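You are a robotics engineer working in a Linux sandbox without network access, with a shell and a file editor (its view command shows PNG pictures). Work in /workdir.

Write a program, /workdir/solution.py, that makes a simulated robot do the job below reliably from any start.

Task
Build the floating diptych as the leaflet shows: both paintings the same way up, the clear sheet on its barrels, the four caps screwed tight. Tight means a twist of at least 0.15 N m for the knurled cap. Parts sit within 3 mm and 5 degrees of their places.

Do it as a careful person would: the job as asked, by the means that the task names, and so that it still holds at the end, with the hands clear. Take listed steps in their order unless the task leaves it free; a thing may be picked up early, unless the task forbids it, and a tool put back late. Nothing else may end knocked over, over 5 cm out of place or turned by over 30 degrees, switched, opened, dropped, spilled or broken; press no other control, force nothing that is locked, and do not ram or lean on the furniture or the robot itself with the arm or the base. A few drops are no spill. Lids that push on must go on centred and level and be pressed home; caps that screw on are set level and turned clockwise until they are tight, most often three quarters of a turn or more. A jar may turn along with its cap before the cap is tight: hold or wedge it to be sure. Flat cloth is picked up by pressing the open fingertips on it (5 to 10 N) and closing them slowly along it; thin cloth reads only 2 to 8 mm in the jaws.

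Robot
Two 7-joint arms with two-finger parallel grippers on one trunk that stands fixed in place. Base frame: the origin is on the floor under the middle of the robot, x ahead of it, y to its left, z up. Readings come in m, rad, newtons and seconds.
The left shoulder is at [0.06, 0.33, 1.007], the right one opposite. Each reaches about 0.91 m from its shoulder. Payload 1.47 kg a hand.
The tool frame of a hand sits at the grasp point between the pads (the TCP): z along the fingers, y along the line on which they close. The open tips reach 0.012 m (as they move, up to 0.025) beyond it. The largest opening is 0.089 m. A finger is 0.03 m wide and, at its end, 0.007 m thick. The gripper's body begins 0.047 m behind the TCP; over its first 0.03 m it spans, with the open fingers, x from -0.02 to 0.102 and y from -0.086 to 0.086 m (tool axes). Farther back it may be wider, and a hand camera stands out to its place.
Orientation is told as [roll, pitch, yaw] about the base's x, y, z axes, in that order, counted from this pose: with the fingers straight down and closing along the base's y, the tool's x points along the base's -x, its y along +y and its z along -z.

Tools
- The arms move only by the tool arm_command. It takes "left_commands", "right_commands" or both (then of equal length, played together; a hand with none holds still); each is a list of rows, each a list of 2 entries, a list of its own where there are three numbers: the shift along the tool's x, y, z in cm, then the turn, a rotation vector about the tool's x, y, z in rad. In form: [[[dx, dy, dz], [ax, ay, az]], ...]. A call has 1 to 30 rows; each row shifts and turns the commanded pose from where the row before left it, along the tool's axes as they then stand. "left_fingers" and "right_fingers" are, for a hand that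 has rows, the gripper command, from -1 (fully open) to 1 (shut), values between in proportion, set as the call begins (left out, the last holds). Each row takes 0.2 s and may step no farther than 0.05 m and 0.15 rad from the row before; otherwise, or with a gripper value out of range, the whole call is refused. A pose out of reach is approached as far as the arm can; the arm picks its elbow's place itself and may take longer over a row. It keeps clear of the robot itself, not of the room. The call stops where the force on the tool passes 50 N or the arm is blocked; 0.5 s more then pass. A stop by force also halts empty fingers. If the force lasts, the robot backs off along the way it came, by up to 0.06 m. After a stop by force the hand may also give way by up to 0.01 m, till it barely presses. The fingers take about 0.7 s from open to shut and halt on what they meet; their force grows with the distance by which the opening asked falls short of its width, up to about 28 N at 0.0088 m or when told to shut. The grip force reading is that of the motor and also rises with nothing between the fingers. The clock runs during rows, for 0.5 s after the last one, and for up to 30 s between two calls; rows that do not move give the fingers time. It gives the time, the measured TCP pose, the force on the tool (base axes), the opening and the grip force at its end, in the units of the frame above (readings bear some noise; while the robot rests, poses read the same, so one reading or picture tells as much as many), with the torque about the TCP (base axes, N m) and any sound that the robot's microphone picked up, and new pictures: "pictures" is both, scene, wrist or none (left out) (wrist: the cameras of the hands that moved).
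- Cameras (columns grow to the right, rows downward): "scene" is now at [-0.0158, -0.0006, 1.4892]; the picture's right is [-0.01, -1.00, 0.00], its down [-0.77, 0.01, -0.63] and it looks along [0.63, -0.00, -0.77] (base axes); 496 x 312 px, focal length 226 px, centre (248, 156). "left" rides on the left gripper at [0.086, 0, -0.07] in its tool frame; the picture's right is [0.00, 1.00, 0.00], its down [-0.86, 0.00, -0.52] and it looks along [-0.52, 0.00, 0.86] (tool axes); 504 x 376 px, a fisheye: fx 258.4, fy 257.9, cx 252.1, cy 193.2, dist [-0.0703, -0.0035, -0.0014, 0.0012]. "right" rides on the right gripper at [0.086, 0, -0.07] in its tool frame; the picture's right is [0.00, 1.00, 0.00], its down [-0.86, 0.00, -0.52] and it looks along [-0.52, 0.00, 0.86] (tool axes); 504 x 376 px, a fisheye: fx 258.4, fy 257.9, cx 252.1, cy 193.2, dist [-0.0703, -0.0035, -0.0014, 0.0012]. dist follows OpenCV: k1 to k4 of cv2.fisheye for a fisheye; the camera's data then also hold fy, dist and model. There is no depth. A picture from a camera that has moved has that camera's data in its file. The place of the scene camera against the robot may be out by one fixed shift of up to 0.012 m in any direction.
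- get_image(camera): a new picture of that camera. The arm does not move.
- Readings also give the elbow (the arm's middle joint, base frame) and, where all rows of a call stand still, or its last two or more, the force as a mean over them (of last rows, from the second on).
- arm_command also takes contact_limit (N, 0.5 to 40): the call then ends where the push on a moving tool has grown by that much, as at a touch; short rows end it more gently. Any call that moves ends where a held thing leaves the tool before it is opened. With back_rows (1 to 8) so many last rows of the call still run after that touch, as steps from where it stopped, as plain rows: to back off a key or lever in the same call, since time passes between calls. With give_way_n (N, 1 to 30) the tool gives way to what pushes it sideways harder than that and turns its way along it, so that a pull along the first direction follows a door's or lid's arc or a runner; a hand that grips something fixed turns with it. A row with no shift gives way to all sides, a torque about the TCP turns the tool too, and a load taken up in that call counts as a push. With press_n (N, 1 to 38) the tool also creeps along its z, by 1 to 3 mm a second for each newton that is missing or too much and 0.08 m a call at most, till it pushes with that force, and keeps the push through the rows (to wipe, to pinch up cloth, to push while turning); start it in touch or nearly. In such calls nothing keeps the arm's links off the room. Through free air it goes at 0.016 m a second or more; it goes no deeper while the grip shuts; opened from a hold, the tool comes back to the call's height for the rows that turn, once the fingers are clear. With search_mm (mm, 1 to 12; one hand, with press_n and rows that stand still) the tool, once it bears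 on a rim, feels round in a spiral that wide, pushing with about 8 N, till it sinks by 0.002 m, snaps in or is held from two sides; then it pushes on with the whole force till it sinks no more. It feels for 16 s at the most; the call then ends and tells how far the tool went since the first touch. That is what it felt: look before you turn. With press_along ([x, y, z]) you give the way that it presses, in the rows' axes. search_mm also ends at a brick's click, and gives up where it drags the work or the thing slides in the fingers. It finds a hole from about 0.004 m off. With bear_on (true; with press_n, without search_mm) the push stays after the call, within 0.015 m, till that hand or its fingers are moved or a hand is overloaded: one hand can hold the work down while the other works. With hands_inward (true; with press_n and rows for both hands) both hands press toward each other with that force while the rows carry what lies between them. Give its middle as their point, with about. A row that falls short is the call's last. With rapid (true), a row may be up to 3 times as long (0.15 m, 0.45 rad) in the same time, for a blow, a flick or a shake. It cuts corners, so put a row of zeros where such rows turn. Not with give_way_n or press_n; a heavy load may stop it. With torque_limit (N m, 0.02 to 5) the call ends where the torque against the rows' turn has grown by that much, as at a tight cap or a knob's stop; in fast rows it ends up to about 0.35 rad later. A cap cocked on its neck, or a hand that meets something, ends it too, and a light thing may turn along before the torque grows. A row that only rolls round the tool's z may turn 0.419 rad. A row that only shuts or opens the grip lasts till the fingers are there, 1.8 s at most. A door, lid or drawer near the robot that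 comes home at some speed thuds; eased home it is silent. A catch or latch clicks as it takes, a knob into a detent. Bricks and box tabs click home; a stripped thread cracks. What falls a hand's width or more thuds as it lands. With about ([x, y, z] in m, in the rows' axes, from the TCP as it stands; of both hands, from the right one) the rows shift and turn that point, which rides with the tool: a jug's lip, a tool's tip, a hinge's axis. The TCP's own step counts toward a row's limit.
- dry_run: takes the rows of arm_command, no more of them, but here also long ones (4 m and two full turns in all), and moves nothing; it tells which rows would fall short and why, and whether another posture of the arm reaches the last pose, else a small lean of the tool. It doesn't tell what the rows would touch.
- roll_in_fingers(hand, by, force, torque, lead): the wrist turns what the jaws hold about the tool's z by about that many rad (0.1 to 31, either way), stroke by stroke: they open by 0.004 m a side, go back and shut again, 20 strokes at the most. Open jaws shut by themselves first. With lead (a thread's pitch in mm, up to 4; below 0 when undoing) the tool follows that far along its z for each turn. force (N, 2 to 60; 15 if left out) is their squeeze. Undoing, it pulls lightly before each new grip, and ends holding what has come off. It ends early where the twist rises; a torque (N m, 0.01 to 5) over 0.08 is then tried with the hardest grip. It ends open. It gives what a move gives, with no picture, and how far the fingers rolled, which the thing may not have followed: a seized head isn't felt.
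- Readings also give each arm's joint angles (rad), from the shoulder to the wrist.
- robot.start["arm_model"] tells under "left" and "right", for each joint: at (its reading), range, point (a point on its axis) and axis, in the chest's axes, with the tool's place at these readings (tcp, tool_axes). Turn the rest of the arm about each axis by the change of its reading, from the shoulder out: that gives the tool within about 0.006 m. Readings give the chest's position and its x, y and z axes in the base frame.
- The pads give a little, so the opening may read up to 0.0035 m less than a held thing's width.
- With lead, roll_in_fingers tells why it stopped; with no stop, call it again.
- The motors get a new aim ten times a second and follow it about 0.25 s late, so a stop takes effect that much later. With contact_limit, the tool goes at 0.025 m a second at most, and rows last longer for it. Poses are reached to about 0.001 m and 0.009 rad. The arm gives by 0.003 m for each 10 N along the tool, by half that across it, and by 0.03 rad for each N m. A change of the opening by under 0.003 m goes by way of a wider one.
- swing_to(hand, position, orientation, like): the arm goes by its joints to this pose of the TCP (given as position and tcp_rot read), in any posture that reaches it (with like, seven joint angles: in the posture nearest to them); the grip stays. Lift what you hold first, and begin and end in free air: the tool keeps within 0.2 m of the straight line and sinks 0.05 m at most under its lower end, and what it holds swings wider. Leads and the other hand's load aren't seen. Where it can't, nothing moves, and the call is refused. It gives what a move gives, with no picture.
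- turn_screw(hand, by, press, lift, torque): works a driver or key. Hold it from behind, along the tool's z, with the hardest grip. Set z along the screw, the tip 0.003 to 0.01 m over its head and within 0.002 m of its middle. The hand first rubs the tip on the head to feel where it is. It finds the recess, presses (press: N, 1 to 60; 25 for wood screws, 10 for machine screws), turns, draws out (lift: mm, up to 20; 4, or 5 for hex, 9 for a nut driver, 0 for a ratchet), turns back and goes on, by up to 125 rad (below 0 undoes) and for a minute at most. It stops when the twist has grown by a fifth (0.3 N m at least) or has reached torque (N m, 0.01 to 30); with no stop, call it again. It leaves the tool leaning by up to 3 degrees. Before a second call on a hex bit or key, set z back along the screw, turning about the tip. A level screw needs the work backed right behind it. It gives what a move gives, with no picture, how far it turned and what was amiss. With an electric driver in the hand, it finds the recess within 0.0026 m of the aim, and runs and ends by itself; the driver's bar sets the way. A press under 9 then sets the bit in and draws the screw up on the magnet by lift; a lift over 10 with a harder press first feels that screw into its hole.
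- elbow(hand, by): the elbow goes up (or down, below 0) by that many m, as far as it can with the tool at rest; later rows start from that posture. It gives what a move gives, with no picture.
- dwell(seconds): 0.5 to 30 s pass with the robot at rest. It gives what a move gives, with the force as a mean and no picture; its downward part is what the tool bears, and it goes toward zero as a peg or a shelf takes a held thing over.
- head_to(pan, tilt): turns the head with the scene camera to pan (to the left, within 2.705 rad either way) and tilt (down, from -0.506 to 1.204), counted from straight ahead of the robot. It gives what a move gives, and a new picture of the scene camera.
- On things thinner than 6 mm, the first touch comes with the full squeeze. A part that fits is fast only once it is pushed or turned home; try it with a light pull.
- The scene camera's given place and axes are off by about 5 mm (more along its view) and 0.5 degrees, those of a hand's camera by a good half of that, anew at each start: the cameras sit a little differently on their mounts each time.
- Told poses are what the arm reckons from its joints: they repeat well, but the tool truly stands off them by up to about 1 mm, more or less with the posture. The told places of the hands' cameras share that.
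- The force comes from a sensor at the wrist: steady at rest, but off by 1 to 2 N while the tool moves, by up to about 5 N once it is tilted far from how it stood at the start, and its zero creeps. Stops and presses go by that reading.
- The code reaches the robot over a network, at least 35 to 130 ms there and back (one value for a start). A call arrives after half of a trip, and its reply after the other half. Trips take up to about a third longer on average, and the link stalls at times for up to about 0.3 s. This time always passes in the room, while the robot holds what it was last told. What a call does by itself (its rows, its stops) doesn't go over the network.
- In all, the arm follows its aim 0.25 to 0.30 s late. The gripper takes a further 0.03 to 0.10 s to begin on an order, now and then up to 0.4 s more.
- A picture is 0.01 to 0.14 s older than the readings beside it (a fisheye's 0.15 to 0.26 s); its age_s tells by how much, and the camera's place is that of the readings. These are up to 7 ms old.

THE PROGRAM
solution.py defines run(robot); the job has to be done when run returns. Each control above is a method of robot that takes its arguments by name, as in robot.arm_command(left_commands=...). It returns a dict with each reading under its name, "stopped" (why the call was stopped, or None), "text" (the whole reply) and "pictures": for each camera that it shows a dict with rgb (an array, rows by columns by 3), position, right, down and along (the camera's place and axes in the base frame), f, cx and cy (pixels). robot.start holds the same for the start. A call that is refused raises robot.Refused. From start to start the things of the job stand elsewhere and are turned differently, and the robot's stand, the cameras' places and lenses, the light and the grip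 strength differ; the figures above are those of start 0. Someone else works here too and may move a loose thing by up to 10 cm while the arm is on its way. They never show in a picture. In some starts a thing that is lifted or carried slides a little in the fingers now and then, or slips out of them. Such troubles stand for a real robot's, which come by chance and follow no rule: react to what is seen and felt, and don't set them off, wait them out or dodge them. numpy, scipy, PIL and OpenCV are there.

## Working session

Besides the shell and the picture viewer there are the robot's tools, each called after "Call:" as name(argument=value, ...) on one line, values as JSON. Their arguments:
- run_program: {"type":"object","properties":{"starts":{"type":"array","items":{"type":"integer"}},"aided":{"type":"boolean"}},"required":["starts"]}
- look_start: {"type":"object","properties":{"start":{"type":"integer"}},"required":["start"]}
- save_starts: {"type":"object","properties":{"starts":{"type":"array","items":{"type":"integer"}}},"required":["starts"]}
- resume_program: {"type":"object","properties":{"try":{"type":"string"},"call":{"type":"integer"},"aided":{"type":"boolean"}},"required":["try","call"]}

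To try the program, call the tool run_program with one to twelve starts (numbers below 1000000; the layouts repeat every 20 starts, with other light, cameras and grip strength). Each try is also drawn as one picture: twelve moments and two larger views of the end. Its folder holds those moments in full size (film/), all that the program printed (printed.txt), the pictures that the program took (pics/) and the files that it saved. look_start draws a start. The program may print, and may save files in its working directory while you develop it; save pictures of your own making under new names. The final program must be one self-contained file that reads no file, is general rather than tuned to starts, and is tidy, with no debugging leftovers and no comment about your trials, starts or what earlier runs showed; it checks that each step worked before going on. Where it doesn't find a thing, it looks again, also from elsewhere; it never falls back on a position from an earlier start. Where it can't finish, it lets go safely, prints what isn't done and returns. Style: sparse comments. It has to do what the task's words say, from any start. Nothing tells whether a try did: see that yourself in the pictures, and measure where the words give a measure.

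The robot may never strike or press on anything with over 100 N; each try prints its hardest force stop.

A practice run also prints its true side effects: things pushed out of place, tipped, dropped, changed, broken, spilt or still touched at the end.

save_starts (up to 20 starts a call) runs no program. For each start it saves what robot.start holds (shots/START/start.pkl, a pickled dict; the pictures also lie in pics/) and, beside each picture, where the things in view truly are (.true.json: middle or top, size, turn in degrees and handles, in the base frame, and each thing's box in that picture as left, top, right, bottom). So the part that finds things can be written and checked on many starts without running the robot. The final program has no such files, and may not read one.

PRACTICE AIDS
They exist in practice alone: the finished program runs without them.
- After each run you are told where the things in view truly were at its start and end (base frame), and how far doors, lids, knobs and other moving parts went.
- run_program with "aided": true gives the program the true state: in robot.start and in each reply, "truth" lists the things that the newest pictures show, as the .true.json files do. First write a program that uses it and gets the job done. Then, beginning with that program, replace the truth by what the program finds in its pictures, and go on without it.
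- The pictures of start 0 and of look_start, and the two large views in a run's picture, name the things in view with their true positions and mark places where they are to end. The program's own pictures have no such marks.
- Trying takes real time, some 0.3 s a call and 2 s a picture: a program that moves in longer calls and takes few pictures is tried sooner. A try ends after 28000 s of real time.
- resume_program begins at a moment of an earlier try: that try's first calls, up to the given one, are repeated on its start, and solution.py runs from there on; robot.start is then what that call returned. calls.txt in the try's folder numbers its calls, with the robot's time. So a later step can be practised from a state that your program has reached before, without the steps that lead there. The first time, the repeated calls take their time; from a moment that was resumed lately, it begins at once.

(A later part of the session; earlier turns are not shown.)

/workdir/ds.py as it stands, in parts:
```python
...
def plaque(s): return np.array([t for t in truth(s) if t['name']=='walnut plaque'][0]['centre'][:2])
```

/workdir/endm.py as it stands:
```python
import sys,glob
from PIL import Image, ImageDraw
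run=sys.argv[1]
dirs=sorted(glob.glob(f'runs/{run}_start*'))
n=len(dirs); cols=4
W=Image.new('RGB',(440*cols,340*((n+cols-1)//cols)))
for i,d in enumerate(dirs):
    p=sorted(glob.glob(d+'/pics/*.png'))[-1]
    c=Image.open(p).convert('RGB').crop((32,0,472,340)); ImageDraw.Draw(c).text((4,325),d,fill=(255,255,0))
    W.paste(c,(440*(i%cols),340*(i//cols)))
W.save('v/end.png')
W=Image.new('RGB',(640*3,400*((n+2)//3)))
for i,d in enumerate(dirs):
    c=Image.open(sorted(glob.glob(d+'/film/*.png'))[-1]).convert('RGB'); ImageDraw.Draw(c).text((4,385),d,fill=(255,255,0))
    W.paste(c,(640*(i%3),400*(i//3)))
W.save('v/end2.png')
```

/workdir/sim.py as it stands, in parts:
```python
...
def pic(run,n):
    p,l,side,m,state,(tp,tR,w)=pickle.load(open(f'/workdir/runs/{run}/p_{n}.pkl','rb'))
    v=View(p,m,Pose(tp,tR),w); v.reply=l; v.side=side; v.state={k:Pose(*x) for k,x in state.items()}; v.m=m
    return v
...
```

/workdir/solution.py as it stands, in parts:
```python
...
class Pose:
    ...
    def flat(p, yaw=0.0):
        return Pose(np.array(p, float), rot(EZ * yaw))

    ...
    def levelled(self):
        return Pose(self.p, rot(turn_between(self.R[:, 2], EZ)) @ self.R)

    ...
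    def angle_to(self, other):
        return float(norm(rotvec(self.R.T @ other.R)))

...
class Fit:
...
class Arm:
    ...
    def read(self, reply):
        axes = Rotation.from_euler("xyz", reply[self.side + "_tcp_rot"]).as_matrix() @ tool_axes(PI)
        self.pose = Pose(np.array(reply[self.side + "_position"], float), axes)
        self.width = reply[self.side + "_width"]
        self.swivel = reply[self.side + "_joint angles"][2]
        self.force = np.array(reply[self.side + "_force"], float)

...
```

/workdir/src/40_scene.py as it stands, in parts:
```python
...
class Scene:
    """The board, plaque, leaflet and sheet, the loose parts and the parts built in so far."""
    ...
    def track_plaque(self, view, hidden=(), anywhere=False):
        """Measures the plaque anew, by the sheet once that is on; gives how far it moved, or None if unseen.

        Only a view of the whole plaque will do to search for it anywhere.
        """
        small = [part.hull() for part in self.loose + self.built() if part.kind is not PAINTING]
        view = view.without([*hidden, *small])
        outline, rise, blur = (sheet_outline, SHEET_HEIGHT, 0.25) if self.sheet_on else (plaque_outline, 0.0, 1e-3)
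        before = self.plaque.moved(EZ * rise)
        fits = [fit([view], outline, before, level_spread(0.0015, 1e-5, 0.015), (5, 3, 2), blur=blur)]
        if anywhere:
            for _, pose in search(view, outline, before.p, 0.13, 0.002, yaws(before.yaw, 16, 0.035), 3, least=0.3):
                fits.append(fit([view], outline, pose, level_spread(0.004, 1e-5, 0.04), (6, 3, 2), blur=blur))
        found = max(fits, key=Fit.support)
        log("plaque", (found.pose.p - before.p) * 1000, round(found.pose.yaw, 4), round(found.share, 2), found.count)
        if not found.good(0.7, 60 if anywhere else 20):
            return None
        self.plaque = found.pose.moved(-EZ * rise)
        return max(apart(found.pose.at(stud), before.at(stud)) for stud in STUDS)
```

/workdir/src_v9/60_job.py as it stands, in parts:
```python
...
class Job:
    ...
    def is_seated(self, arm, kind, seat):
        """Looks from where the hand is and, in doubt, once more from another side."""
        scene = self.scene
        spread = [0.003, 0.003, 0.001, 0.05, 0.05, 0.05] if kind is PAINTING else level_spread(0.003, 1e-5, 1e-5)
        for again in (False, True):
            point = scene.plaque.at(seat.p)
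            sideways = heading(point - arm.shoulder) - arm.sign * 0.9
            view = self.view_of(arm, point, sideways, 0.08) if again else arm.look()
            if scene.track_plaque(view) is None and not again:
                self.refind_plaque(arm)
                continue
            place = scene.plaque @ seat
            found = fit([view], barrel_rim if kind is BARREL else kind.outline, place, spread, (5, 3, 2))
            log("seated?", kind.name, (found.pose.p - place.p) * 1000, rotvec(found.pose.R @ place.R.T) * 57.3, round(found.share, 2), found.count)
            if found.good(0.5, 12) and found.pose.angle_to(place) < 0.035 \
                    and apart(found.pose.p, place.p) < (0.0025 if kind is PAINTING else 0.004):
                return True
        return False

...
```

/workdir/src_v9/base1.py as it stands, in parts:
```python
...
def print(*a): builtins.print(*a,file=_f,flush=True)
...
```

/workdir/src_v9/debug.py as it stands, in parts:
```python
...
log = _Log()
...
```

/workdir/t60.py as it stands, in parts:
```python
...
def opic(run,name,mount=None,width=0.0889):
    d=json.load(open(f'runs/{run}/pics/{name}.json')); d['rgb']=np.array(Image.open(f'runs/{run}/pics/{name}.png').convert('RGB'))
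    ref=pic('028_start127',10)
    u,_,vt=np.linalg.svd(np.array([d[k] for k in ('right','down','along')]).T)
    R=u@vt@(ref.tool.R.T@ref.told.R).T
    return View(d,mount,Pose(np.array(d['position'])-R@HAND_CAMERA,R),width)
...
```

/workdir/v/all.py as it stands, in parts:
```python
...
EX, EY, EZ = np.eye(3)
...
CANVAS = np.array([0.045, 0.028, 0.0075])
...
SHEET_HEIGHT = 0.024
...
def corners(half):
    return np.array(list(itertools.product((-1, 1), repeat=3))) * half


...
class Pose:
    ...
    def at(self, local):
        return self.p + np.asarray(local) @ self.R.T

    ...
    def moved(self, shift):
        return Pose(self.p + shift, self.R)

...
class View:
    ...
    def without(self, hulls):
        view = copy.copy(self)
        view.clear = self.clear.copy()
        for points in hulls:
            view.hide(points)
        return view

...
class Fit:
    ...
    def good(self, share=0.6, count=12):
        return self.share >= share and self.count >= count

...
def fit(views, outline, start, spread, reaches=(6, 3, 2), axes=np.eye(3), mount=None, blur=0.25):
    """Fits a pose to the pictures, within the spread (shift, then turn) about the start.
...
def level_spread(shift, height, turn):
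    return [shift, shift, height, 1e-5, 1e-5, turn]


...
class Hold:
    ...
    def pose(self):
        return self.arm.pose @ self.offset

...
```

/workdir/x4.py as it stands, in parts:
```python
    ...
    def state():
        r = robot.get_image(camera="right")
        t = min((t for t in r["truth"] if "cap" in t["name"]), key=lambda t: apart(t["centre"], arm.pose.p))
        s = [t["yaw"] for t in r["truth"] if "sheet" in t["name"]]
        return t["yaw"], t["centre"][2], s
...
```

```bash
cd /workdir && cat > t66.py <<'E'
from sim import *
import re
cases=[]
for f in sorted(glob.glob('runs/0*_start*/log.txt')):
    run=f.split('/')[1]
    if int(run[:3])<19: continue
    last=None; sheet=False; step=''; n=0
    for l in open(f):
        m=re.match(r'(\d+)\s+pic (\d+) (\w+)',l)
        if m: last=int(m.group(2))
        if 'sheet seated?' in l: sheet=True
        if ' == ' in l: step=l.split('==')[1].strip()
        m=re.match(r'(\d+) plaque \[([^\]]*)\] (\S+) (\S+) (\d+)',l)
        if m and float(m.group(4))<0.8:
            n+=1
            if n<7: cases.append((run,last,sheet,float(m.group(4)),int(m.group(5)),step))
for run,n,sheet,share,count,step in cases:
    try: v=pic(run,n)
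    except Exception as e: continue
    outline,rise,blur=(sheet_outline,SHEET_HEIGHT,0.25) if sheet else (plaque_outline,0.0,1e-3)
    before=v.state['plaque'].moved(EZ*rise)
    if 0.05<v.width<0.06: v=v.without([v.tool.at([0,0,0.021]+corners(CANVAS+0.003))])
    a=fit([v],outline,before,level_spread(0.0015,1e-5,0.015),(5,3,2),blur=blur)
    b=fit([v],outline,before,level_spread(0.0015,0.0015,0.015),(5,3,2),blur=blur)
    t=[x for x in v.reply.get('truth',[]) if 'plaque' in x['name']]
    ref=np.r_[t[0]['centre'][:2],before.p[2]] if t else before.p
    print(run,n,int(sheet),share,count,'|',round(a.share,2),a.count,((a.pose.p-ref)*1000).round(1),'|',round(b.share,2),b.count,((b.pose.p-ref)*1000).round(1),'T' if t else '', '<<<' if b.good(0.7,20) and not a.good(0.7,20) else '')
E
python t66.py
```

```text
019_start101 18 0 0.0 0 | 0.0 0 [0. 0. 0.] | 0.0 0 [0. 0. 0.]  
019_start101 37 0 0.77 83 | 0.75 92 [ 0.8  1.  -0. ] | 0.75 92 [ 0.8  1.  -0.1]  
019_start102 40 0 0.69 42 | 0.69 42 [-0.9  0.5  0. ] | 0.97 58 [-0.4  0.8  2.1]  <<<
019_start103 62 1 0.68 50 | 0.33 22 [ 1.5 -1.1 -0. ] | 0.33 22 [ 1.4 -1.1 -0.2]  
019_start103 63 1 0.75 68 | 0.7 68 [ 1.1  0.1 -0. ] | 0.69 68 [ 0.9 -0.  -0.9]  
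019_start105 24 0 0.51 59 | 0.51 59 [-0.1  0.2  0. ] | 0.97 112 [-0.2  0.6  1.3]  <<<
019_start106 30 0 0.76 38 | 0.76 38 [-0.1 -0.2 -0. ] | 0.76 38 [-0.1 -0.2 -0.1]  
023_start110 43 0 0.71 24 | 0.71 24 [1.5 0.2 0. ] | 0.76 25 [1.6 0.2 1.5]  
023_start110 44 0 0.79 15 | 0.79 15 [ 0.8  0.5 -0. ] | 0.79 15 [ 0.8  0.5 -0.1]  
023_start111 28 0 0.73 11 | 0.73 11 [-0.7 -0.1  0. ] | 0.73 11 [-0.7 -0.1  0. ]  
023_start111 40 0 0.65 57 | 0.61 65 [0.8 1.1 0. ] | 0.79 82 [-0.3  1.6  1.8]  <<<
023_start111 43 0 0.64 56 | 0.61 64 [ 0.3  0.8 -0. ] | 0.79 83 [0.2 0.7 0.3]  <<<
023_start111 45 0 0.68 40 | 0.69 45 [-1.   1.6  0. ] | 0.72 47 [-1.2  0.8  1.4]  <<<
023_start114 27 0 0.77 43 | 0.77 43 [0.1 1.2 0. ] | 0.88 49 [0.4 1.4 1.2]  
023_start116 27 0 0.79 64 | 0.79 64 [1.5 0.4 0. ] | 0.9 73 [2.1 0.9 1.5]  
023_start117 19 0 0.76 74 | 0.76 74 [ 0.2 -0.1  0. ] | 0.96 93 [ 0.3 -0.3  1.1]  
023_start119 25 0 0.73 70 | 0.73 70 [ 1.  -0.2  0. ] | 0.97 92 [1.1 0.2 1. ]  
024_start1041 24 0 0.04 4 | 0.04 4 [-41.5  41.7   0. ] | 0.05 5 [-40.8  41.6   1.1] T 
024_start1041 26 0 0.18 16 | 0.18 16 [-43.9  40.9   0. ] | 0.17 14 [-42.2  40.8   2.3] T 
024_start1041 28 0 0.15 12 | 0.15 12 [-39.2  41.8  -0. ] | 0.19 16 [-39.7  42.1  -0.7] T 
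024_start1041 30 0 0.11 9 | 0.11 9 [-39.   41.9  -0. ] | 0.15 13 [-39.9  41.8  -0.5] T 
024_start1041 32 0 0.16 12 | 0.16 12 [-39.2  41.7  -0. ] | 0.16 12 [-39.4  41.7  -0.1] T 
024_start1041 34 0 0.12 10 | 0.12 10 [-39.4  41.1  -0. ] | 0.11 10 [-39.7  41.2  -0.6] T 
024_start1043 33 0 0.1 11 | 0.05 6 [-49.4 -44.4   0. ] | 0.07 8 [-49.2 -45.2   0.9] T 
024_start1047 22 0 0.07 7 | 0.07 7 [17.2 21.7 -0. ] | 0.09 9 [17.1 21.5 -0.2] T 
024_start1047 23 0 0.15 19 | 0.15 19 [21.9 21.5 -0. ] | 0.2 21 [20.2 21.8 -2.6] T 
024_start1047 26 0 0.09 9 | 0.09 9 [16.4 21.9  0. ] | 0.1 10 [16.4 22.   0. ] T 
024_start1047 28 0 0.13 16 | 0.13 16 [18.  22.9  0. ] | 0.15 18 [17.8 20.6 -1. ] T 
024_start1047 31 0 0.05 6 | 0.02 3 [16. 20. -0.] | 0.16 20 [16.8 20.2 -3.1] T 
024_start1047 32 0 0.19 20 | 0.19 20 [18.6 21.1 -0. ] | 0.18 19 [18.7 20.8 -0.3] T 
024_start1048 50 0 0.04 3 | 0.06 6 [ 20.2 -12.4  -0. ] | 0.06 6 [ 19.8 -12.9  -1.3] T 
024_start1048 90 1 0.0 0 | 0.01 1 [-39.1 -50.7  -0. ] | 0.01 1 [-39.  -50.7   0.2] T 
024_start1051 34 0 0.31 23 | 0.31 23 [40.7 22.3  0. ] | 0.35 26 [41.1 22.1  1.2] T 
024_start1051 37 0 0.17 18 | 0.17 18 [42.1 23.  -0. ] | 0.15 16 [42.  23.1  0.4] T 
024_start1051 38 0 0.14 21 | 0.14 21 [43.2 22.6 -0. ] | 0.16 25 [43.7 23.1  0.6] T 
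024_start1051 41 0 0.16 17 | 0.16 17 [40.9 21.9  0. ] | 0.14 15 [42.9 22.   2.7] T 
024_start1051 42 0 0.19 19 | 0.19 19 [40.7 22.1  0. ] | 0.2 20 [41.6 22.5  1.5] T 
024_start1051 43 0 0.17 17 | 0.17 17 [40.6 21.3  0. ] | 0.19 19 [42.7 21.7  2.6] T 
024_start1054 57 0 0.68 38 | 0.68 38 [ 2.  20.6  0. ] | 0.67 37 [ 2.9 20.8  1.3] T 
024_start1054 59 0 0.69 42 | 0.69 42 [ 1.7 22.1  0. ] | 0.7 42 [ 3.  21.6  1.8] T <<<
024_start1054 62 0 0.25 27 | 0.24 30 [24.8  1.9  0. ] | 0.32 40 [25.4  3.2  2. ] T 
024_start1055 47 0 0.12 13 | 0.13 16 [-9.2 32.5  0. ] | 0.13 16 [-9.8 32.7  0.6] T 
024_start1055 51 0 0.05 7 | 0.07 10 [-10.1  34.8  -0. ] | 0.08 12 [-10.1  34.2  -0.7] T 
024_start1055 55 0 0.1 8 | 0.19 19 [-8.7 28.1  0. ] | 0.25 26 [-9.5 32.9  2.7] T 
024_start1055 56 0 0.1 11 | 0.1 12 [-7.5 32.7  0. ] | 0.11 13 [-7.2 31.5 -2.8] T 
024_start1055 58 0 0.08 8 | 0.07 8 [-8.8 32.5 -0. ] | 0.09 10 [-8.5 33.2 -0.5] T 
024_start1055 59 0 0.17 15 | 0.23 25 [-3.4 33.8  0. ] | 0.27 29 [-3.2 34.6  1.4] T 
024_start1059 27 0 0.78 45 | 0.78 45 [-0.2  0.6  0. ] | 0.97 56 [0.2 0.8 1.5] T 
024_start1059 31 0 0.1 9 | 0.15 15 [-48.6 -41.2  -0. ] | 0.11 11 [-50.3 -41.5   0.1] T 
025_start1071 28 0 0.74 23 | 0.74 23 [0.7 0.9 0. ] | 0.77 24 [0.7 0.9 0.9] T 
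025_start1071 29 0 0.68 13 | 0.68 13 [0.1 1.5 0. ] | 0.68 13 [0.1 1.5 0. ] T 
025_start1075 75 1 0.63 32 | 0.73 48 [0.7 0.7 0. ] | 0.7 45 [0.7 0.3 0.1]  
026_start1088 27 0 0.79 57 | 0.79 57 [-0.2  1.8  0. ] | 0.9 64 [0.2 2.  1. ] T 
026_start1089 19 0 0.69 66 | 0.69 66 [ 0.2 -0.6  0. ] | 0.97 94 [ 0.3 -1.   1.1] T <<<
```

```bash
cd /workdir && cat ed.py && python - <<'E'
import re
p='src/40_scene.py'; s=open(p).read()
old='''        found = max(fits, key=Fit.support)
        log("plaque", '''
new='''        found = max(fits, key=Fit.support)
        if not found.good(0.8):
            # The hand's told height errs more in some postures of the arm.
            freer = fit([view], outline, found.pose, level_spread(0.0015, 0.0015, 0.015), (5, 3, 2), blur=blur)
            found = freer if freer.good(0.88) else found
        log("plaque", '''
assert s.count(old)==1; s=s.replace(old,new)
old='''        self.plaque = found.pose.moved(-EZ * rise)
'''
new='''        self.plaque = Pose(np.r_[found.pose.p[:2], self.plaque.p[2]], found.pose.R)
'''
assert s.count(old)==1; s=s.replace(old,new); open(p,'w').write(s)
p='src/60_job.py'; s=open(p).read()
old='found.pose.angle_to(place) < 0.035'
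assert s.count(old)==1; s=s.replace(old,'found.pose.angle_to(place) < 0.025'); open(p,'w').write(s)
E
python build.py final && diff final_v9.py solution.py; cp solution.py final_v10.py; rm -rf src_v10; cp -r src src_v10; md5sum solution.py; awk 'length>121' solution.py | wc -l; python -c "import solution"; cat > t67.py <<'E'
from t60 import *
run='027_start127'
views=[opic(run,n+'_right') for n in ('028','030','033','035','042')]
start=Pose.flat([0.435,0.12,0.766])
rough=fit(views,plaque_skyline,start,level_spread(0.01,0.02,0.05),(12,8,4,2),mount=np.zeros(6),blur=1e-3)
f=fit(views,plaque_skyline,Pose(np.r_[rough.pose.p[:2],0.7657],rough.pose.R),[0.01,0.01,1e-4,0.001,0.001,0.05],(10,4,2,2),mount=rough.mount,blur=1e-3)
for n,w in (('089',.056),('091',.056),('098',.056),('106',.064),('128',.056),('140',.064)):
    v=opic(run,n+'_right',f.mount,w); sc=Scene(); sc.plaque=f.pose.levelled()
    print(n,sc.track_plaque(v,[v.tool.at([0,0,0.021]+corners(CANVAS))] if w<0.06 else []),sc.plaque.p,sc.plaque.tilt)
E
python t67.py
```

```text
def sub(f,*pairs):
    f='/workdir/src/'+f
    s=open(f).read()
    for a,b in zip(pairs[::2],pairs[1::2]):
        assert s.count(a)==1,(f,s.count(a),a)
        s=s.replace(a,b)
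    open(f,'w').write(s)
def between(f,a,b,new):
    f='/workdir/src/'+f
    s=open(f).read()
    assert s.count(a)==1,(f,s.count(a),a)
    i=s.index(a); j=s.index(b,i+1) if b else len(s)
    open(f,'w').write(s[:i]+new+s[j:])
1925 lines
901a902,905
>         if not found.good(0.8):
>             # The hand's told height errs more in some postures of the arm.
>             freer = fit([view], outline, found.pose, level_spread(0.0015, 0.0015, 0.015), (5, 3, 2), blur=blur)
>             found = freer if freer.good(0.88) else found
904c908
<         self.plaque = found.pose.moved(-EZ * rise)
---
>         self.plaque = Pose(np.r_[found.pose.p[:2], self.plaque.p[2]], found.pose.R)
1703c1707
<             if found.good(0.5, 12) and found.pose.angle_to(place) < 0.035 \
---
>             if found.good(0.5, 12) and found.pose.angle_to(place) < 0.025 \
feeff918a232549d0c5442d99b3fc4a1  solution.py
0
plaque [0.4249 0.1998 2.2543] -0.0063 0.98 95
089 0.00047116366886174255 [0.4353 0.1191 0.7657] 1.0430812835693365e-07
plaque [0.7803 0.7803 2.5503] -0.0076 0.92 65
091 0.0012440376400698699 [0.4357 0.1197 0.7657] 2.580956827951785e-08
plaque [ 0.2783 -0.0154  2.4242] -0.007 0.99 95
098 0.00035290690543937587 [0.4352 0.1189 0.7657] 1.2105760581248948e-07
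plaque [0.4431 0.3552 2.6191] -0.0076 0.97 112
106 0.0007118743155743023 [0.4353 0.1193 0.7657] 1.2904784139758934e-07
plaque [-0.8706  0.2504  0.0004] -0.0096 0.96 93
128 0.0012578114775221708 [0.434  0.1192 0.7657] 7.598131170262078e-08
plaque [0.2542 0.4281 0.0011] -0.007 0.82 94
140 0.0005717829986038307 [0.4351 0.1193 0.7657] 1.1827430029502178e-07
```

Call:
run_program(starts=[130,131,132,133,134,135,136,137,138,139,140,141])

```text
start 130: the program ran to its end; ended at 859 s after 287 calls; force stops 0; side effects: none; picture: runs/033_start130/film.png
truly, at the start (base frame, m): summer painting middle [0.526, -0.07, 0.756], turned 18.0 degrees; evening painting middle [0.617, -0.395, 0.747], turned 77.0 degrees; clear cover sheet middle [0.575, 0.42, 0.796], turned -90.0 degrees; spacer barrel middle [0.774, -0.245, 0.751], turned 49.0 degrees; spacer barrel middle [0.516, -0.363, 0.751], turned -160.0 degrees; spacer barrel middle [0.451, -0.05, 0.76], turned 138.0 degrees; spacer barrel middle [0.82, -0.133, 0.751], turned 90.0 degrees; knurled cap middle [0.444, -0.371, 0.747], turned 70.0 degrees; knurled cap middle [0.555, -0.272, 0.756], turned -117.0 degrees; knurled cap middle [0.393, -0.214, 0.756], turned 40.0 degrees; knurled cap middle [0.409, -0.101, 0.756], turned -162.0 degrees; blue work board middle [0.555, 0.12, 0.767], turned -90.0 degrees; walnut plaque middle [0.585, 0.12, 0.774], turned -90.0 degrees
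truly, at the end (base frame, m): summer painting middle [0.585, 0.154, 0.77], turned -90.0 degrees; evening painting middle [0.585, 0.08, 0.77], turned -90.0 degrees; clear cover sheet middle [0.585, 0.117, 0.791], turned -90.0 degrees; spacer barrel middle [0.525, 0.207, 0.778], turned -100.0 degrees; spacer barrel middle [0.645, 0.028, 0.778], turned 153.0 degrees; spacer barrel middle [0.526, 0.026, 0.778], turned 135.0 degrees; knurled cap middle [0.524, 0.207, 0.8], turned 112.0 degrees; knurled cap middle [0.525, 0.027, 0.8], turned -74.0 degrees; knurled cap middle [0.645, 0.027, 0.8], turned 51.0 degrees; knurled cap middle [0.644, 0.207, 0.8], turned -163.0 degrees
The diptych is built.

start 131: the program ran to its end; ended at 866 s after 319 calls; force stops 0; side effects: none; picture: runs/033_start131/film.png
truly, at the start (base frame, m): summer painting middle [0.413, -0.068, 0.756], turned -92.0 degrees; evening painting middle [0.614, -0.146, 0.756], turned -148.0 degrees; clear cover sheet middle [0.575, 0.42, 0.796], turned -90.0 degrees; spacer barrel middle [0.545, -0.047, 0.76], turned -57.0 degrees; spacer barrel middle [0.411, -0.124, 0.76], turned -103.0 degrees; spacer barrel middle [0.57, -0.4, 0.751], turned -11.0 degrees; spacer barrel middle [0.435, 0.024, 0.76], turned 72.0 degrees; knurled cap middle [0.535, -0.219, 0.756], turned -39.0 degrees; knurled cap middle [0.529, -0.162, 0.756], turned -38.0 degrees; knurled cap middle [0.382, -0.185, 0.752], turned 164.0 degrees; knurled cap middle [0.514, -0.38, 0.747], turned 156.0 degrees; blue work board middle [0.555, 0.12, 0.767], turned -90.0 degrees; walnut plaque middle [0.585, 0.12, 0.774], turned -90.0 degrees
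truly, at the end (base frame, m): summer painting middle [0.584, 0.159, 0.77], turned -91.0 degrees; evening painting middle [0.582, 0.085, 0.77], turned -91.0 degrees; clear cover sheet middle [0.583, 0.122, 0.791], turned -91.0 degrees; spacer barrel middle [0.522, 0.033, 0.778], turned -62.0 degrees; spacer barrel middle [0.525, 0.213, 0.778], turned -104.0 degrees; spacer barrel middle [0.642, 0.031, 0.778], turned 32.0 degrees; spacer barrel middle [0.645, 0.211, 0.778], turned 72.0 degrees; knurled cap middle [0.525, 0.213, 0.8], turned 10.0 degrees; knurled cap middle [0.645, 0.211, 0.8], turned -8.0 degrees; knurled cap middle [0.522, 0.033, 0.8], turned -154.0 degrees; knurled cap middle [0.642, 0.031, 0.8], turned 151.0 degrees
Trouble with screwing on cap 2: stopped in row 13 (right hand): the held thing left the tool; the commanded pose is now the measured one.
The diptych is built.

start 132: the program ran to its end; ended at 883 s after 315 calls; force stops 0; side effects: none; picture: runs/033_start132/film.png
truly, at the start (base frame, m): summer painting middle [0.436, -0.06, 0.756], turned 104.0 degrees; evening painting middle [0.393, 0.052, 0.756], turned -165.0 degrees; clear cover sheet middle [0.575, 0.42, 0.796], turned -90.0 degrees; spacer barrel middle [0.414, -0.362, 0.751], turned -40.0 degrees; spacer barrel middle [0.534, -0.332, 0.749], turned -1.0 degrees; spacer barrel middle [0.625, -0.317, 0.76], turned 59.0 degrees; spacer barrel middle [0.635, -0.197, 0.76], turned -56.0 degrees; knurled cap middle [0.513, -0.148, 0.756], turned 111.0 degrees; knurled cap middle [0.673, -0.31, 0.756], turned -171.0 degrees; knurled cap middle [0.593, -0.201, 0.756], turned 97.0 degrees; knurled cap middle [0.364, -0.128, 0.747], turned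 -19.0 degrees; blue work board middle [0.555, 0.12, 0.767], turned -90.0 degrees; walnut plaque middle [0.585, 0.12, 0.774], turned -90.0 degrees
truly, at the end (base frame, m): summer painting middle [0.581, 0.155, 0.77], turned -90.0 degrees; evening painting middle [0.582, 0.082, 0.77], turned -90.0 degrees; clear cover sheet middle [0.581, 0.119, 0.791], turned -90.0 degrees; spacer barrel middle [0.642, 0.029, 0.778], turned -28.0 degrees; spacer barrel middle [0.523, 0.028, 0.778], turned 149.0 degrees; spacer barrel middle [0.522, 0.208, 0.778], turned 79.0 degrees; knurled cap middle [0.642, 0.209, 0.8], turned 123.0 degrees; knurled cap middle [0.642, 0.029, 0.8], turned -159.0 degrees; knurled cap middle [0.522, 0.208, 0.8], turned 130.0 degrees; knurled cap middle [0.522, 0.028, 0.8], turned -6.0 degrees
Trouble with setting barrel 1: the hand fell short.
The diptych is built.

start 133: the program ran to its end; ended at 850 s after 303 calls; force stops 0; side effects: none; picture: runs/033_start133/film.png
truly, at the start (base frame, m): summer painting middle [0.696, -0.257, 0.753], turned -99.0 degrees; evening painting middle [0.411, -0.445, 0.752], turned 91.0 degrees; clear cover sheet middle [0.525, 0.32, 0.796], turned -90.0 degrees; spacer barrel middle [0.643, -0.346, 0.76], turned 58.0 degrees; spacer barrel middle [0.418, 0.026, 0.76], turned 17.0 degrees; spacer barrel middle [0.63, -0.463, 0.751], turned 134.0 degrees; spacer barrel middle [0.464, -0.256, 0.76], turned -66.0 degrees; knurled cap middle [0.759, -0.335, 0.747], turned -169.0 degrees; knurled cap middle [0.37, -0.122, 0.756], turned 33.0 degrees; knurled cap middle [0.345, -0.34, 0.756], turned -60.0 degrees; knurled cap middle [0.81, -0.369, 0.747], turned -47.0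 degrees; blue work board middle [0.505, 0.02, 0.767], turned -90.0 degrees; walnut plaque middle [0.535, 0.02, 0.774], turned -90.0 degrees
truly, at the end (base frame, m): summer painting middle [0.536, 0.059, 0.77], turned -90.0 degrees; evening painting middle [0.534, -0.016, 0.77], turned -91.0 degrees; clear cover sheet middle [0.535, 0.021, 0.791], turned -90.0 degrees; spacer barrel middle [0.596, 0.11, 0.778], turned 73.0 degrees; spacer barrel middle [0.475, 0.111, 0.778], turned 46.0 degrees; spacer barrel middle [0.475, -0.068, 0.778], turned 166.0 degrees; spacer barrel middle [0.595, -0.069, 0.778], turned -67.0 degrees; knurled cap middle [0.476, 0.111, 0.8], turned -143.0 degrees; knurled cap middle [0.594, -0.069, 0.8], turned 12.0 degrees; knurled cap middle [0.596, 0.111, 0.8], turned -50.0 degrees; knurled cap middle [0.474, -0.069, 0.8], turned -18.0 degrees
Trouble with setting barrel 1: the fingers missed the barrel.
The diptych is built.

start 134: the program ran to its end; ended at 867 s after 303 calls; force stops 0; side effects: none; picture: runs/033_start134/film.png
truly, at the start (base frame, m): summer painting middle [0.4, -0.117, 0.756], turned -111.0 degrees; evening painting middle [0.394, 0.022, 0.756], turned -96.0 degrees; clear cover sheet middle [0.525, 0.37, 0.796], turned -90.0 degrees; spacer barrel middle [0.47, -0.336, 0.76], turned 13.0 degrees; spacer barrel middle [0.714, -0.28, 0.751], turned -137.0 degrees; spacer barrel middle [0.641, -0.02, 0.76], turned -90.0 degrees; spacer barrel middle [0.432, -0.207, 0.76], turned -72.0 degrees; knurled cap middle [0.36, -0.203, 0.756], turned -60.0 degrees; knurled cap middle [0.335, -0.256, 0.754], turned 4.0 degrees; knurled cap middle [0.599, -0.171, 0.756], turned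 -162.0 degrees; knurled cap middle [0.401, -0.328, 0.756], turned -65.0 degrees; walnut plaque middle [0.535, 0.07, 0.774], turned -90.0 degrees; blue work board middle [0.505, 0.07, 0.767], turned -90.0 degrees
truly, at the end (base frame, m): summer painting middle [0.535, 0.108, 0.77], turned -90.0 degrees; evening painting middle [0.535, 0.034, 0.77], turned -90.0 degrees; clear cover sheet middle [0.534, 0.07, 0.791], turned -90.0 degrees; spacer barrel middle [0.594, 0.16, 0.778], turned 79.0 degrees; spacer barrel middle [0.594, -0.019, 0.778], turned -62.0 degrees; spacer barrel middle [0.475, -0.021, 0.778], turned 120.0 degrees; spacer barrel middle [0.474, 0.16, 0.778], turned -116.0 degrees; knurled cap middle [0.474, 0.16, 0.8], turned -46.0 degrees; knurled cap middle [0.475, -0.02, 0.8], turned -157.0 degrees; knurled cap middle [0.594, 0.16, 0.8], turned -179.0 degrees; knurled cap middle [0.595, -0.02, 0.8], turned -55.0 degrees
Trouble with screwing on cap 4: stopped in row 12 (right hand): the held thing left the tool; the commanded pose is now the measured one.
The diptych is built.

start 135: the program ran to its end; ended at 903 s after 315 calls; force stops 0; side effects: none; picture: runs/033_start135/film.png
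truly, at the start (base frame, m): summer painting middle [0.279, -0.05, 0.756], turned 17.0 degrees; evening painting middle [0.278, 0.115, 0.756], turned -107.0 degrees; clear cover sheet middle [0.425, 0.42, 0.796], turned -90.0 degrees; spacer barrel middle [0.653, -0.131, 0.751], turned -102.0 degrees; spacer barrel middle [0.212, -0.186, 0.751], turned 116.0 degrees; spacer barrel middle [0.545, 0.009, 0.76], turned 154.0 degrees; spacer barrel middle [0.312, 0.033, 0.76], turned 110.0 degrees; knurled cap middle [0.559, -0.315, 0.756], turned 113.0 degrees; knurled cap middle [0.28, -0.303, 0.756], turned -13.0 degrees; knurled cap middle [0.383, -0.314, 0.756], turned -112.0 degrees; knurled cap middle [0.451, -0.079, 0.756], turned 124.0 degrees; walnut plaque middle [0.435, 0.12, 0.774], turned -90.0 degrees; blue work board middle [0.405, 0.12, 0.767], turned -90.0 degrees; diptych leaflet middle [0.711, 0.179, 0.873], turned -97.0 degrees
truly, at the end (base frame, m): summer painting middle [0.438, 0.158, 0.77], turned -92.0 degrees; evening painting middle [0.436, 0.083, 0.77], turned -91.0 degrees; clear cover sheet middle [0.436, 0.12, 0.791], turned -91.0 degrees; spacer barrel middle [0.494, 0.03, 0.778], turned -44.0 degrees; spacer barrel middle [0.379, 0.212, 0.778], turned 162.0 degrees; spacer barrel middle [0.374, 0.032, 0.778], turned 17.0 degrees; spacer barrel middle [0.499, 0.209, 0.778], turned 122.0 degrees; knurled cap middle [0.378, 0.212, 0.8], turned 151.0 degrees; knurled cap middle [0.374, 0.032, 0.8], turned 28.0 degrees; knurled cap middle [0.494, 0.029, 0.8], turned -70.0 degrees; knurled cap middle [0.498, 0.209, 0.8], turned 68.0 degrees
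Trouble with setting the summer painting: the summer painting slipped out.
Trouble with screwing on cap 3: stopped in row 10 (right hand): the held thing left the tool; the commanded pose is now the measured one.
The diptych is built.

start 136: the program ran to its end; ended at 859 s after 284 calls; force stops 0; side effects: none; picture: runs/033_start136/film.png
truly, at the start (base frame, m): summer painting middle [0.411, -0.188, 0.756], turned 61.0 degrees; evening painting middle [0.568, -0.465, 0.756], turned 63.0 degrees; clear cover sheet middle [0.575, 0.27, 0.796], turned -90.0 degrees; spacer barrel middle [0.594, -0.267, 0.76], turned -99.0 degrees; spacer barrel middle [0.443, -0.446, 0.76], turned -85.0 degrees; spacer barrel middle [0.527, -0.358, 0.76], turned 65.0 degrees; spacer barrel middle [0.485, -0.356, 0.76], turned 117.0 degrees; knurled cap middle [0.53, -0.231, 0.756], turned 160.0 degrees; knurled cap middle [0.823, -0.431, 0.747], turned 10.0 degrees; knurled cap middle [0.666, -0.323, 0.756], turned -23.0 degrees; knurled cap middle [0.674, -0.256, 0.756], turned 157.0 degrees; blue work board middle [0.555, -0.03, 0.767], turned -90.0 degrees; walnut plaque middle [0.585, -0.03, 0.774], turned -90.0 degrees; diptych leaflet middle [0.852, 0.063, 0.873], turned -83.0 degrees
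truly, at the end (base frame, m): summer painting middle [0.586, 0.007, 0.77], turned -91.0 degrees; evening painting middle [0.585, -0.067, 0.77], turned -91.0 degrees; clear cover sheet middle [0.586, -0.031, 0.791], turned -91.0 degrees; spacer barrel middle [0.527, 0.061, 0.778], turned -49.0 degrees; spacer barrel middle [0.644, -0.12, 0.778], turned -41.0 degrees; spacer barrel middle [0.525, -0.119, 0.778], turned 65.0 degrees; spacer barrel middle [0.646, 0.06, 0.778], turned 139.0 degrees; knurled cap middle [0.644, -0.12, 0.8], turned 171.0 degrees; knurled cap middle [0.524, -0.119, 0.8], turned 37.0 degrees; knurled cap middle [0.526, 0.061, 0.8], turned -27.0 degrees; knurled cap middle [0.646, 0.06, 0.8], turned 139.0 degrees
Trouble with setting barrel 2: the fingers missed the barrel.
The diptych is built.

start 137: the program ran to its end; ended at 784 s after 267 calls; force stops 0; side effects: none; picture: runs/033_start137/film.png
truly, at the start (base frame, m): summer painting middle [0.337, -0.327, 0.756], turned 175.0 degrees; evening painting middle [0.509, -0.423, 0.756], turned 80.0 degrees; clear cover sheet middle [0.525, 0.32, 0.796], turned -90.0 degrees; spacer barrel middle [0.757, -0.344, 0.751], turned 103.0 degrees; spacer barrel middle [0.646, -0.272, 0.76], turned -29.0 degrees; spacer barrel middle [0.35, -0.149, 0.76], turned 119.0 degrees; spacer barrel middle [0.391, -0.2, 0.76], turned 157.0 degrees; knurled cap middle [0.343, -0.093, 0.756], turned -142.0 degrees; knurled cap middle [0.411, -0.114, 0.756], turned -112.0 degrees; knurled cap middle [0.602, -0.344, 0.756], turned -175.0 degrees; knurled cap middle [0.56, -0.205, 0.756], turned 92.0 degrees; blue work board middle [0.505, 0.02, 0.767], turned -90.0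 degrees; walnut plaque middle [0.535, 0.02, 0.774], turned -90.0 degrees; diptych leaflet middle [0.813, -0.037, 0.873], turned -81.0 degrees
truly, at the end (base frame, m): summer painting middle [0.535, 0.058, 0.77], turned -90.0 degrees; evening painting middle [0.534, -0.016, 0.77], turned -90.0 degrees; clear cover sheet middle [0.534, 0.022, 0.791], turned -90.0 degrees; spacer barrel middle [0.475, -0.069, 0.778], turned 176.0 degrees; spacer barrel middle [0.595, 0.111, 0.778], turned 104.0 degrees; spacer barrel middle [0.593, -0.069, 0.778], turned 173.0 degrees; knurled cap middle [0.594, 0.111, 0.8], turned -160.0 degrees; knurled cap middle [0.474, -0.069, 0.8], turned -116.0 degrees; knurled cap middle [0.474, 0.111, 0.8], turned -149.0 degrees; knurled cap middle [0.594, -0.069, 0.8], turned 89.0 degrees
The diptych is built.

start 138: the program ran to its end; ended at 871 s after 277 calls; force stops 0; side effects: none; picture: runs/033_start138/film.png
truly, at the start (base frame, m): summer painting middle [0.381, 0.039, 0.756], turned 98.0 degrees; evening painting middle [0.596, -0.098, 0.756], turned 0.0 degrees; clear cover sheet middle [0.525, 0.42, 0.796], turned -90.0 degrees; spacer barrel middle [0.584, -0.202, 0.76], turned -61.0 degrees; spacer barrel middle [0.668, -0.302, 0.76], turned 3.0 degrees; spacer barrel middle [0.648, -0.17, 0.76], turned 73.0 degrees; spacer barrel middle [0.438, -0.231, 0.76], turned 114.0 degrees; knurled cap middle [0.605, -0.301, 0.756], turned 35.0 degrees; knurled cap middle [0.354, -0.096, 0.756], turned -170.0 degrees; knurled cap middle [0.518, -0.294, 0.756], turned 143.0 degrees; knurled cap middle [0.45, -0.306, 0.756], turned 12.0 degrees; blue work board middle [0.505, 0.12, 0.767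], turned -90.0 degrees; walnut plaque middle [0.535, 0.12, 0.774], turned -90.0 degrees; diptych leaflet middle [0.793, 0.132, 0.873], turned -89.0 degrees
truly, at the end (base frame, m): summer painting middle [0.535, 0.157, 0.77], turned -90.0 degrees; evening painting middle [0.535, 0.083, 0.77], turned -90.0 degrees; clear cover sheet middle [0.535, 0.119, 0.791], turned -90.0 degrees; spacer barrel middle [0.475, 0.209, 0.778], turned -31.0 degrees; spacer barrel middle [0.595, 0.21, 0.778], turned 35.0 degrees; spacer barrel middle [0.476, 0.03, 0.778], turned 104.0 degrees; spacer barrel middle [0.596, 0.03, 0.778], turned 114.0 degrees; knurled cap middle [0.474, 0.209, 0.8], turned 47.0 degrees; knurled cap middle [0.475, 0.029, 0.8], turned -171.0 degrees; knurled cap middle [0.594, 0.21, 0.8], turned 156.0 degrees; knurled cap middle [0.595, 0.03, 0.8], turned 26.0 degrees
The diptych is built.

start 139: the program ran to its end; ended at 935 s after 344 calls; force stops 0; side effects: none; picture: runs/033_start139/film.png
truly, at the start (base frame, m): summer painting middle [0.422, -0.11, 0.756], turned 113.0 degrees; evening painting middle [0.662, -0.18, 0.756], turned -122.0 degrees; clear cover sheet middle [0.575, 0.32, 0.796], turned -90.0 degrees; spacer barrel middle [0.455, 0.017, 0.76], turned -37.0 degrees; spacer barrel middle [0.688, -0.342, 0.76], turned 175.0 degrees; spacer barrel middle [0.689, 0.031, 0.76], turned -79.0 degrees; spacer barrel middle [0.361, -0.173, 0.749], turned -96.0 degrees; knurled cap middle [0.771, -0.293, 0.747], turned -27.0 degrees; knurled cap middle [0.384, -0.229, 0.753], turned 87.0 degrees; knurled cap middle [0.57, -0.289, 0.756], turned 32.0 degrees; knurled cap middle [0.552, -0.427, 0.753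], turned 25.0 degrees; blue work board middle [0.555, 0.02, 0.767], turned -90.0 degrees; walnut plaque middle [0.585, 0.02, 0.774], turned -90.0 degrees
truly, at the end (base frame, m): summer painting middle [0.581, 0.056, 0.77], turned -89.0 degrees; evening painting middle [0.582, -0.018, 0.77], turned -90.0 degrees; clear cover sheet middle [0.582, 0.018, 0.791], turned -89.0 degrees; spacer barrel middle [0.642, -0.07, 0.778], turned -22.0 degrees; spacer barrel middle [0.641, 0.11, 0.778], turned 175.0 degrees; spacer barrel middle [0.521, 0.109, 0.778], turned -27.0 degrees; spacer barrel middle [0.523, -0.071, 0.778], turned 82.0 degrees; knurled cap middle [0.642, -0.07, 0.8], turned -30.0 degrees; knurled cap middle [0.521, 0.109, 0.8], turned 67.0 degrees; knurled cap middle [0.641, 0.11, 0.8], turned 43.0 degrees; knurled cap middle [0.522, -0.071, 0.8], turned 109.0 degrees
Trouble with setting the evening painting: the evening painting slipped out.
Trouble with setting barrel 3: the barrel slipped out.
Trouble with screwing on cap 3: stopped in row 11 (right hand): the held thing left the tool; the commanded pose is now the measured one.
Trouble with screwing on cap 4: stopped in row 12 (right hand): the held thing left the tool; the commanded pose is now the measured one.
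The diptych is built.

start 140: the program ran to its end; ended at 973 s after 329 calls; force stops 0; side effects: none; picture: runs/033_start140/film.png
truly, at the start (base frame, m): summer painting middle [0.487, 0.153, 0.756], turned -51.0 degrees; evening painting middle [0.675, -0.17, 0.756], turned -90.0 degrees; clear cover sheet middle [0.625, 0.32, 0.796], turned -90.0 degrees; spacer barrel middle [0.713, -0.491, 0.751], turned 164.0 degrees; spacer barrel middle [0.463, -0.055, 0.76], turned 145.0 degrees; spacer barrel middle [0.794, -0.33, 0.749], turned 93.0 degrees; spacer barrel middle [0.696, -0.325, 0.76], turned -179.0 degrees; knurled cap middle [0.497, -0.113, 0.756], turned -62.0 degrees; knurled cap middle [0.433, -0.22, 0.753], turned -61.0 degrees; knurled cap middle [0.497, -0.464, 0.747], turned 152.0 degrees; knurled cap middle [0.777, -0.256, 0.753], turned -141.0 degrees; blue work board middle [0.605, 0.02, 0.767], turned -90.0 degrees; walnut plaque middle [0.635, 0.02, 0.774], turned -90.0 degrees
truly, at the end (base frame, m): summer painting middle [0.636, 0.059, 0.77], turned -90.0 degrees; evening painting middle [0.635, -0.016, 0.77], turned -90.0 degrees; clear cover sheet middle [0.635, 0.022, 0.791], turned -90.0 degrees; spacer barrel middle [0.694, 0.112, 0.778], turned -166.0 degrees; spacer barrel middle [0.694, -0.069, 0.778], turned 120.0 degrees; spacer barrel middle [0.575, -0.068, 0.778], turned -78.0 degrees; spacer barrel middle [0.575, 0.112, 0.778], turned -134.0 degrees; knurled cap middle [0.695, 0.111, 0.8], turned -95.0 degrees; knurled cap middle [0.575, 0.111, 0.8], turned -28.0 degrees; knurled cap middle [0.695, -0.069, 0.8], turned 146.0 degrees; knurled cap middle [0.575, -0.069, 0.8],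 turned -140.0 degrees
The diptych is built.

start 141: the program ran to its end; ended at 1157 s after 437 calls; force stops 0; side effects: none; picture: runs/033_start141/film.png
truly, at the start (base frame, m): summer painting middle [0.381, -0.274, 0.756], turned -52.0 degrees; evening painting middle [0.725, -0.136, 0.747], turned -53.0 degrees; clear cover sheet middle [0.525, 0.42, 0.796], turned -90.0 degrees; spacer barrel middle [0.621, -0.075, 0.76], turned 155.0 degrees; spacer barrel middle [0.648, 0.027, 0.76], turned 105.0 degrees; spacer barrel middle [0.657, -0.276, 0.76], turned 66.0 degrees; spacer barrel middle [0.54, -0.072, 0.76], turned 45.0 degrees; knurled cap middle [0.43, -0.375, 0.747], turned -83.0 degrees; knurled cap middle [0.426, 0.003, 0.756], turned -65.0 degrees; knurled cap middle [0.348, -0.091, 0.756], turned 50.0 degrees; knurled cap middle [0.601, -0.328, 0.753], turned -151.0 degrees; walnut plaque middle [0.535, 0.12, 0.774], turned -90.0 degrees; blue work board middle [0.505, 0.12, 0.767], turned -90.0 degrees; diptych leaflet middle [0.821, 0.159, 0.873], turned -99.0 degrees
truly, at the end (base frame, m): summer painting middle [0.532, 0.158, 0.77], turned -90.0 degrees; evening painting middle [0.531, 0.084, 0.77], turned -90.0 degrees; clear cover sheet middle [0.531, 0.122, 0.791], turned -90.0 degrees; spacer barrel middle [0.471, 0.212, 0.778], turned 135.0 degrees; spacer barrel middle [0.471, 0.032, 0.778], turned -16.0 degrees; spacer barrel middle [0.591, 0.211, 0.778], turned 126.0 degrees; spacer barrel middle [0.591, 0.031, 0.778], turned 67.0 degrees; knurled cap middle [0.472, 0.211, 0.8], turned -69.0 degrees; knurled cap middle [0.592, 0.211, 0.8], turned 31.0 degrees; knurled cap middle [0.471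, 0.031, 0.8], turned 136.0 degrees
The diptych is built.
```

```bash
cd /workdir && python endm.py 033
```

```text
(no output)
```

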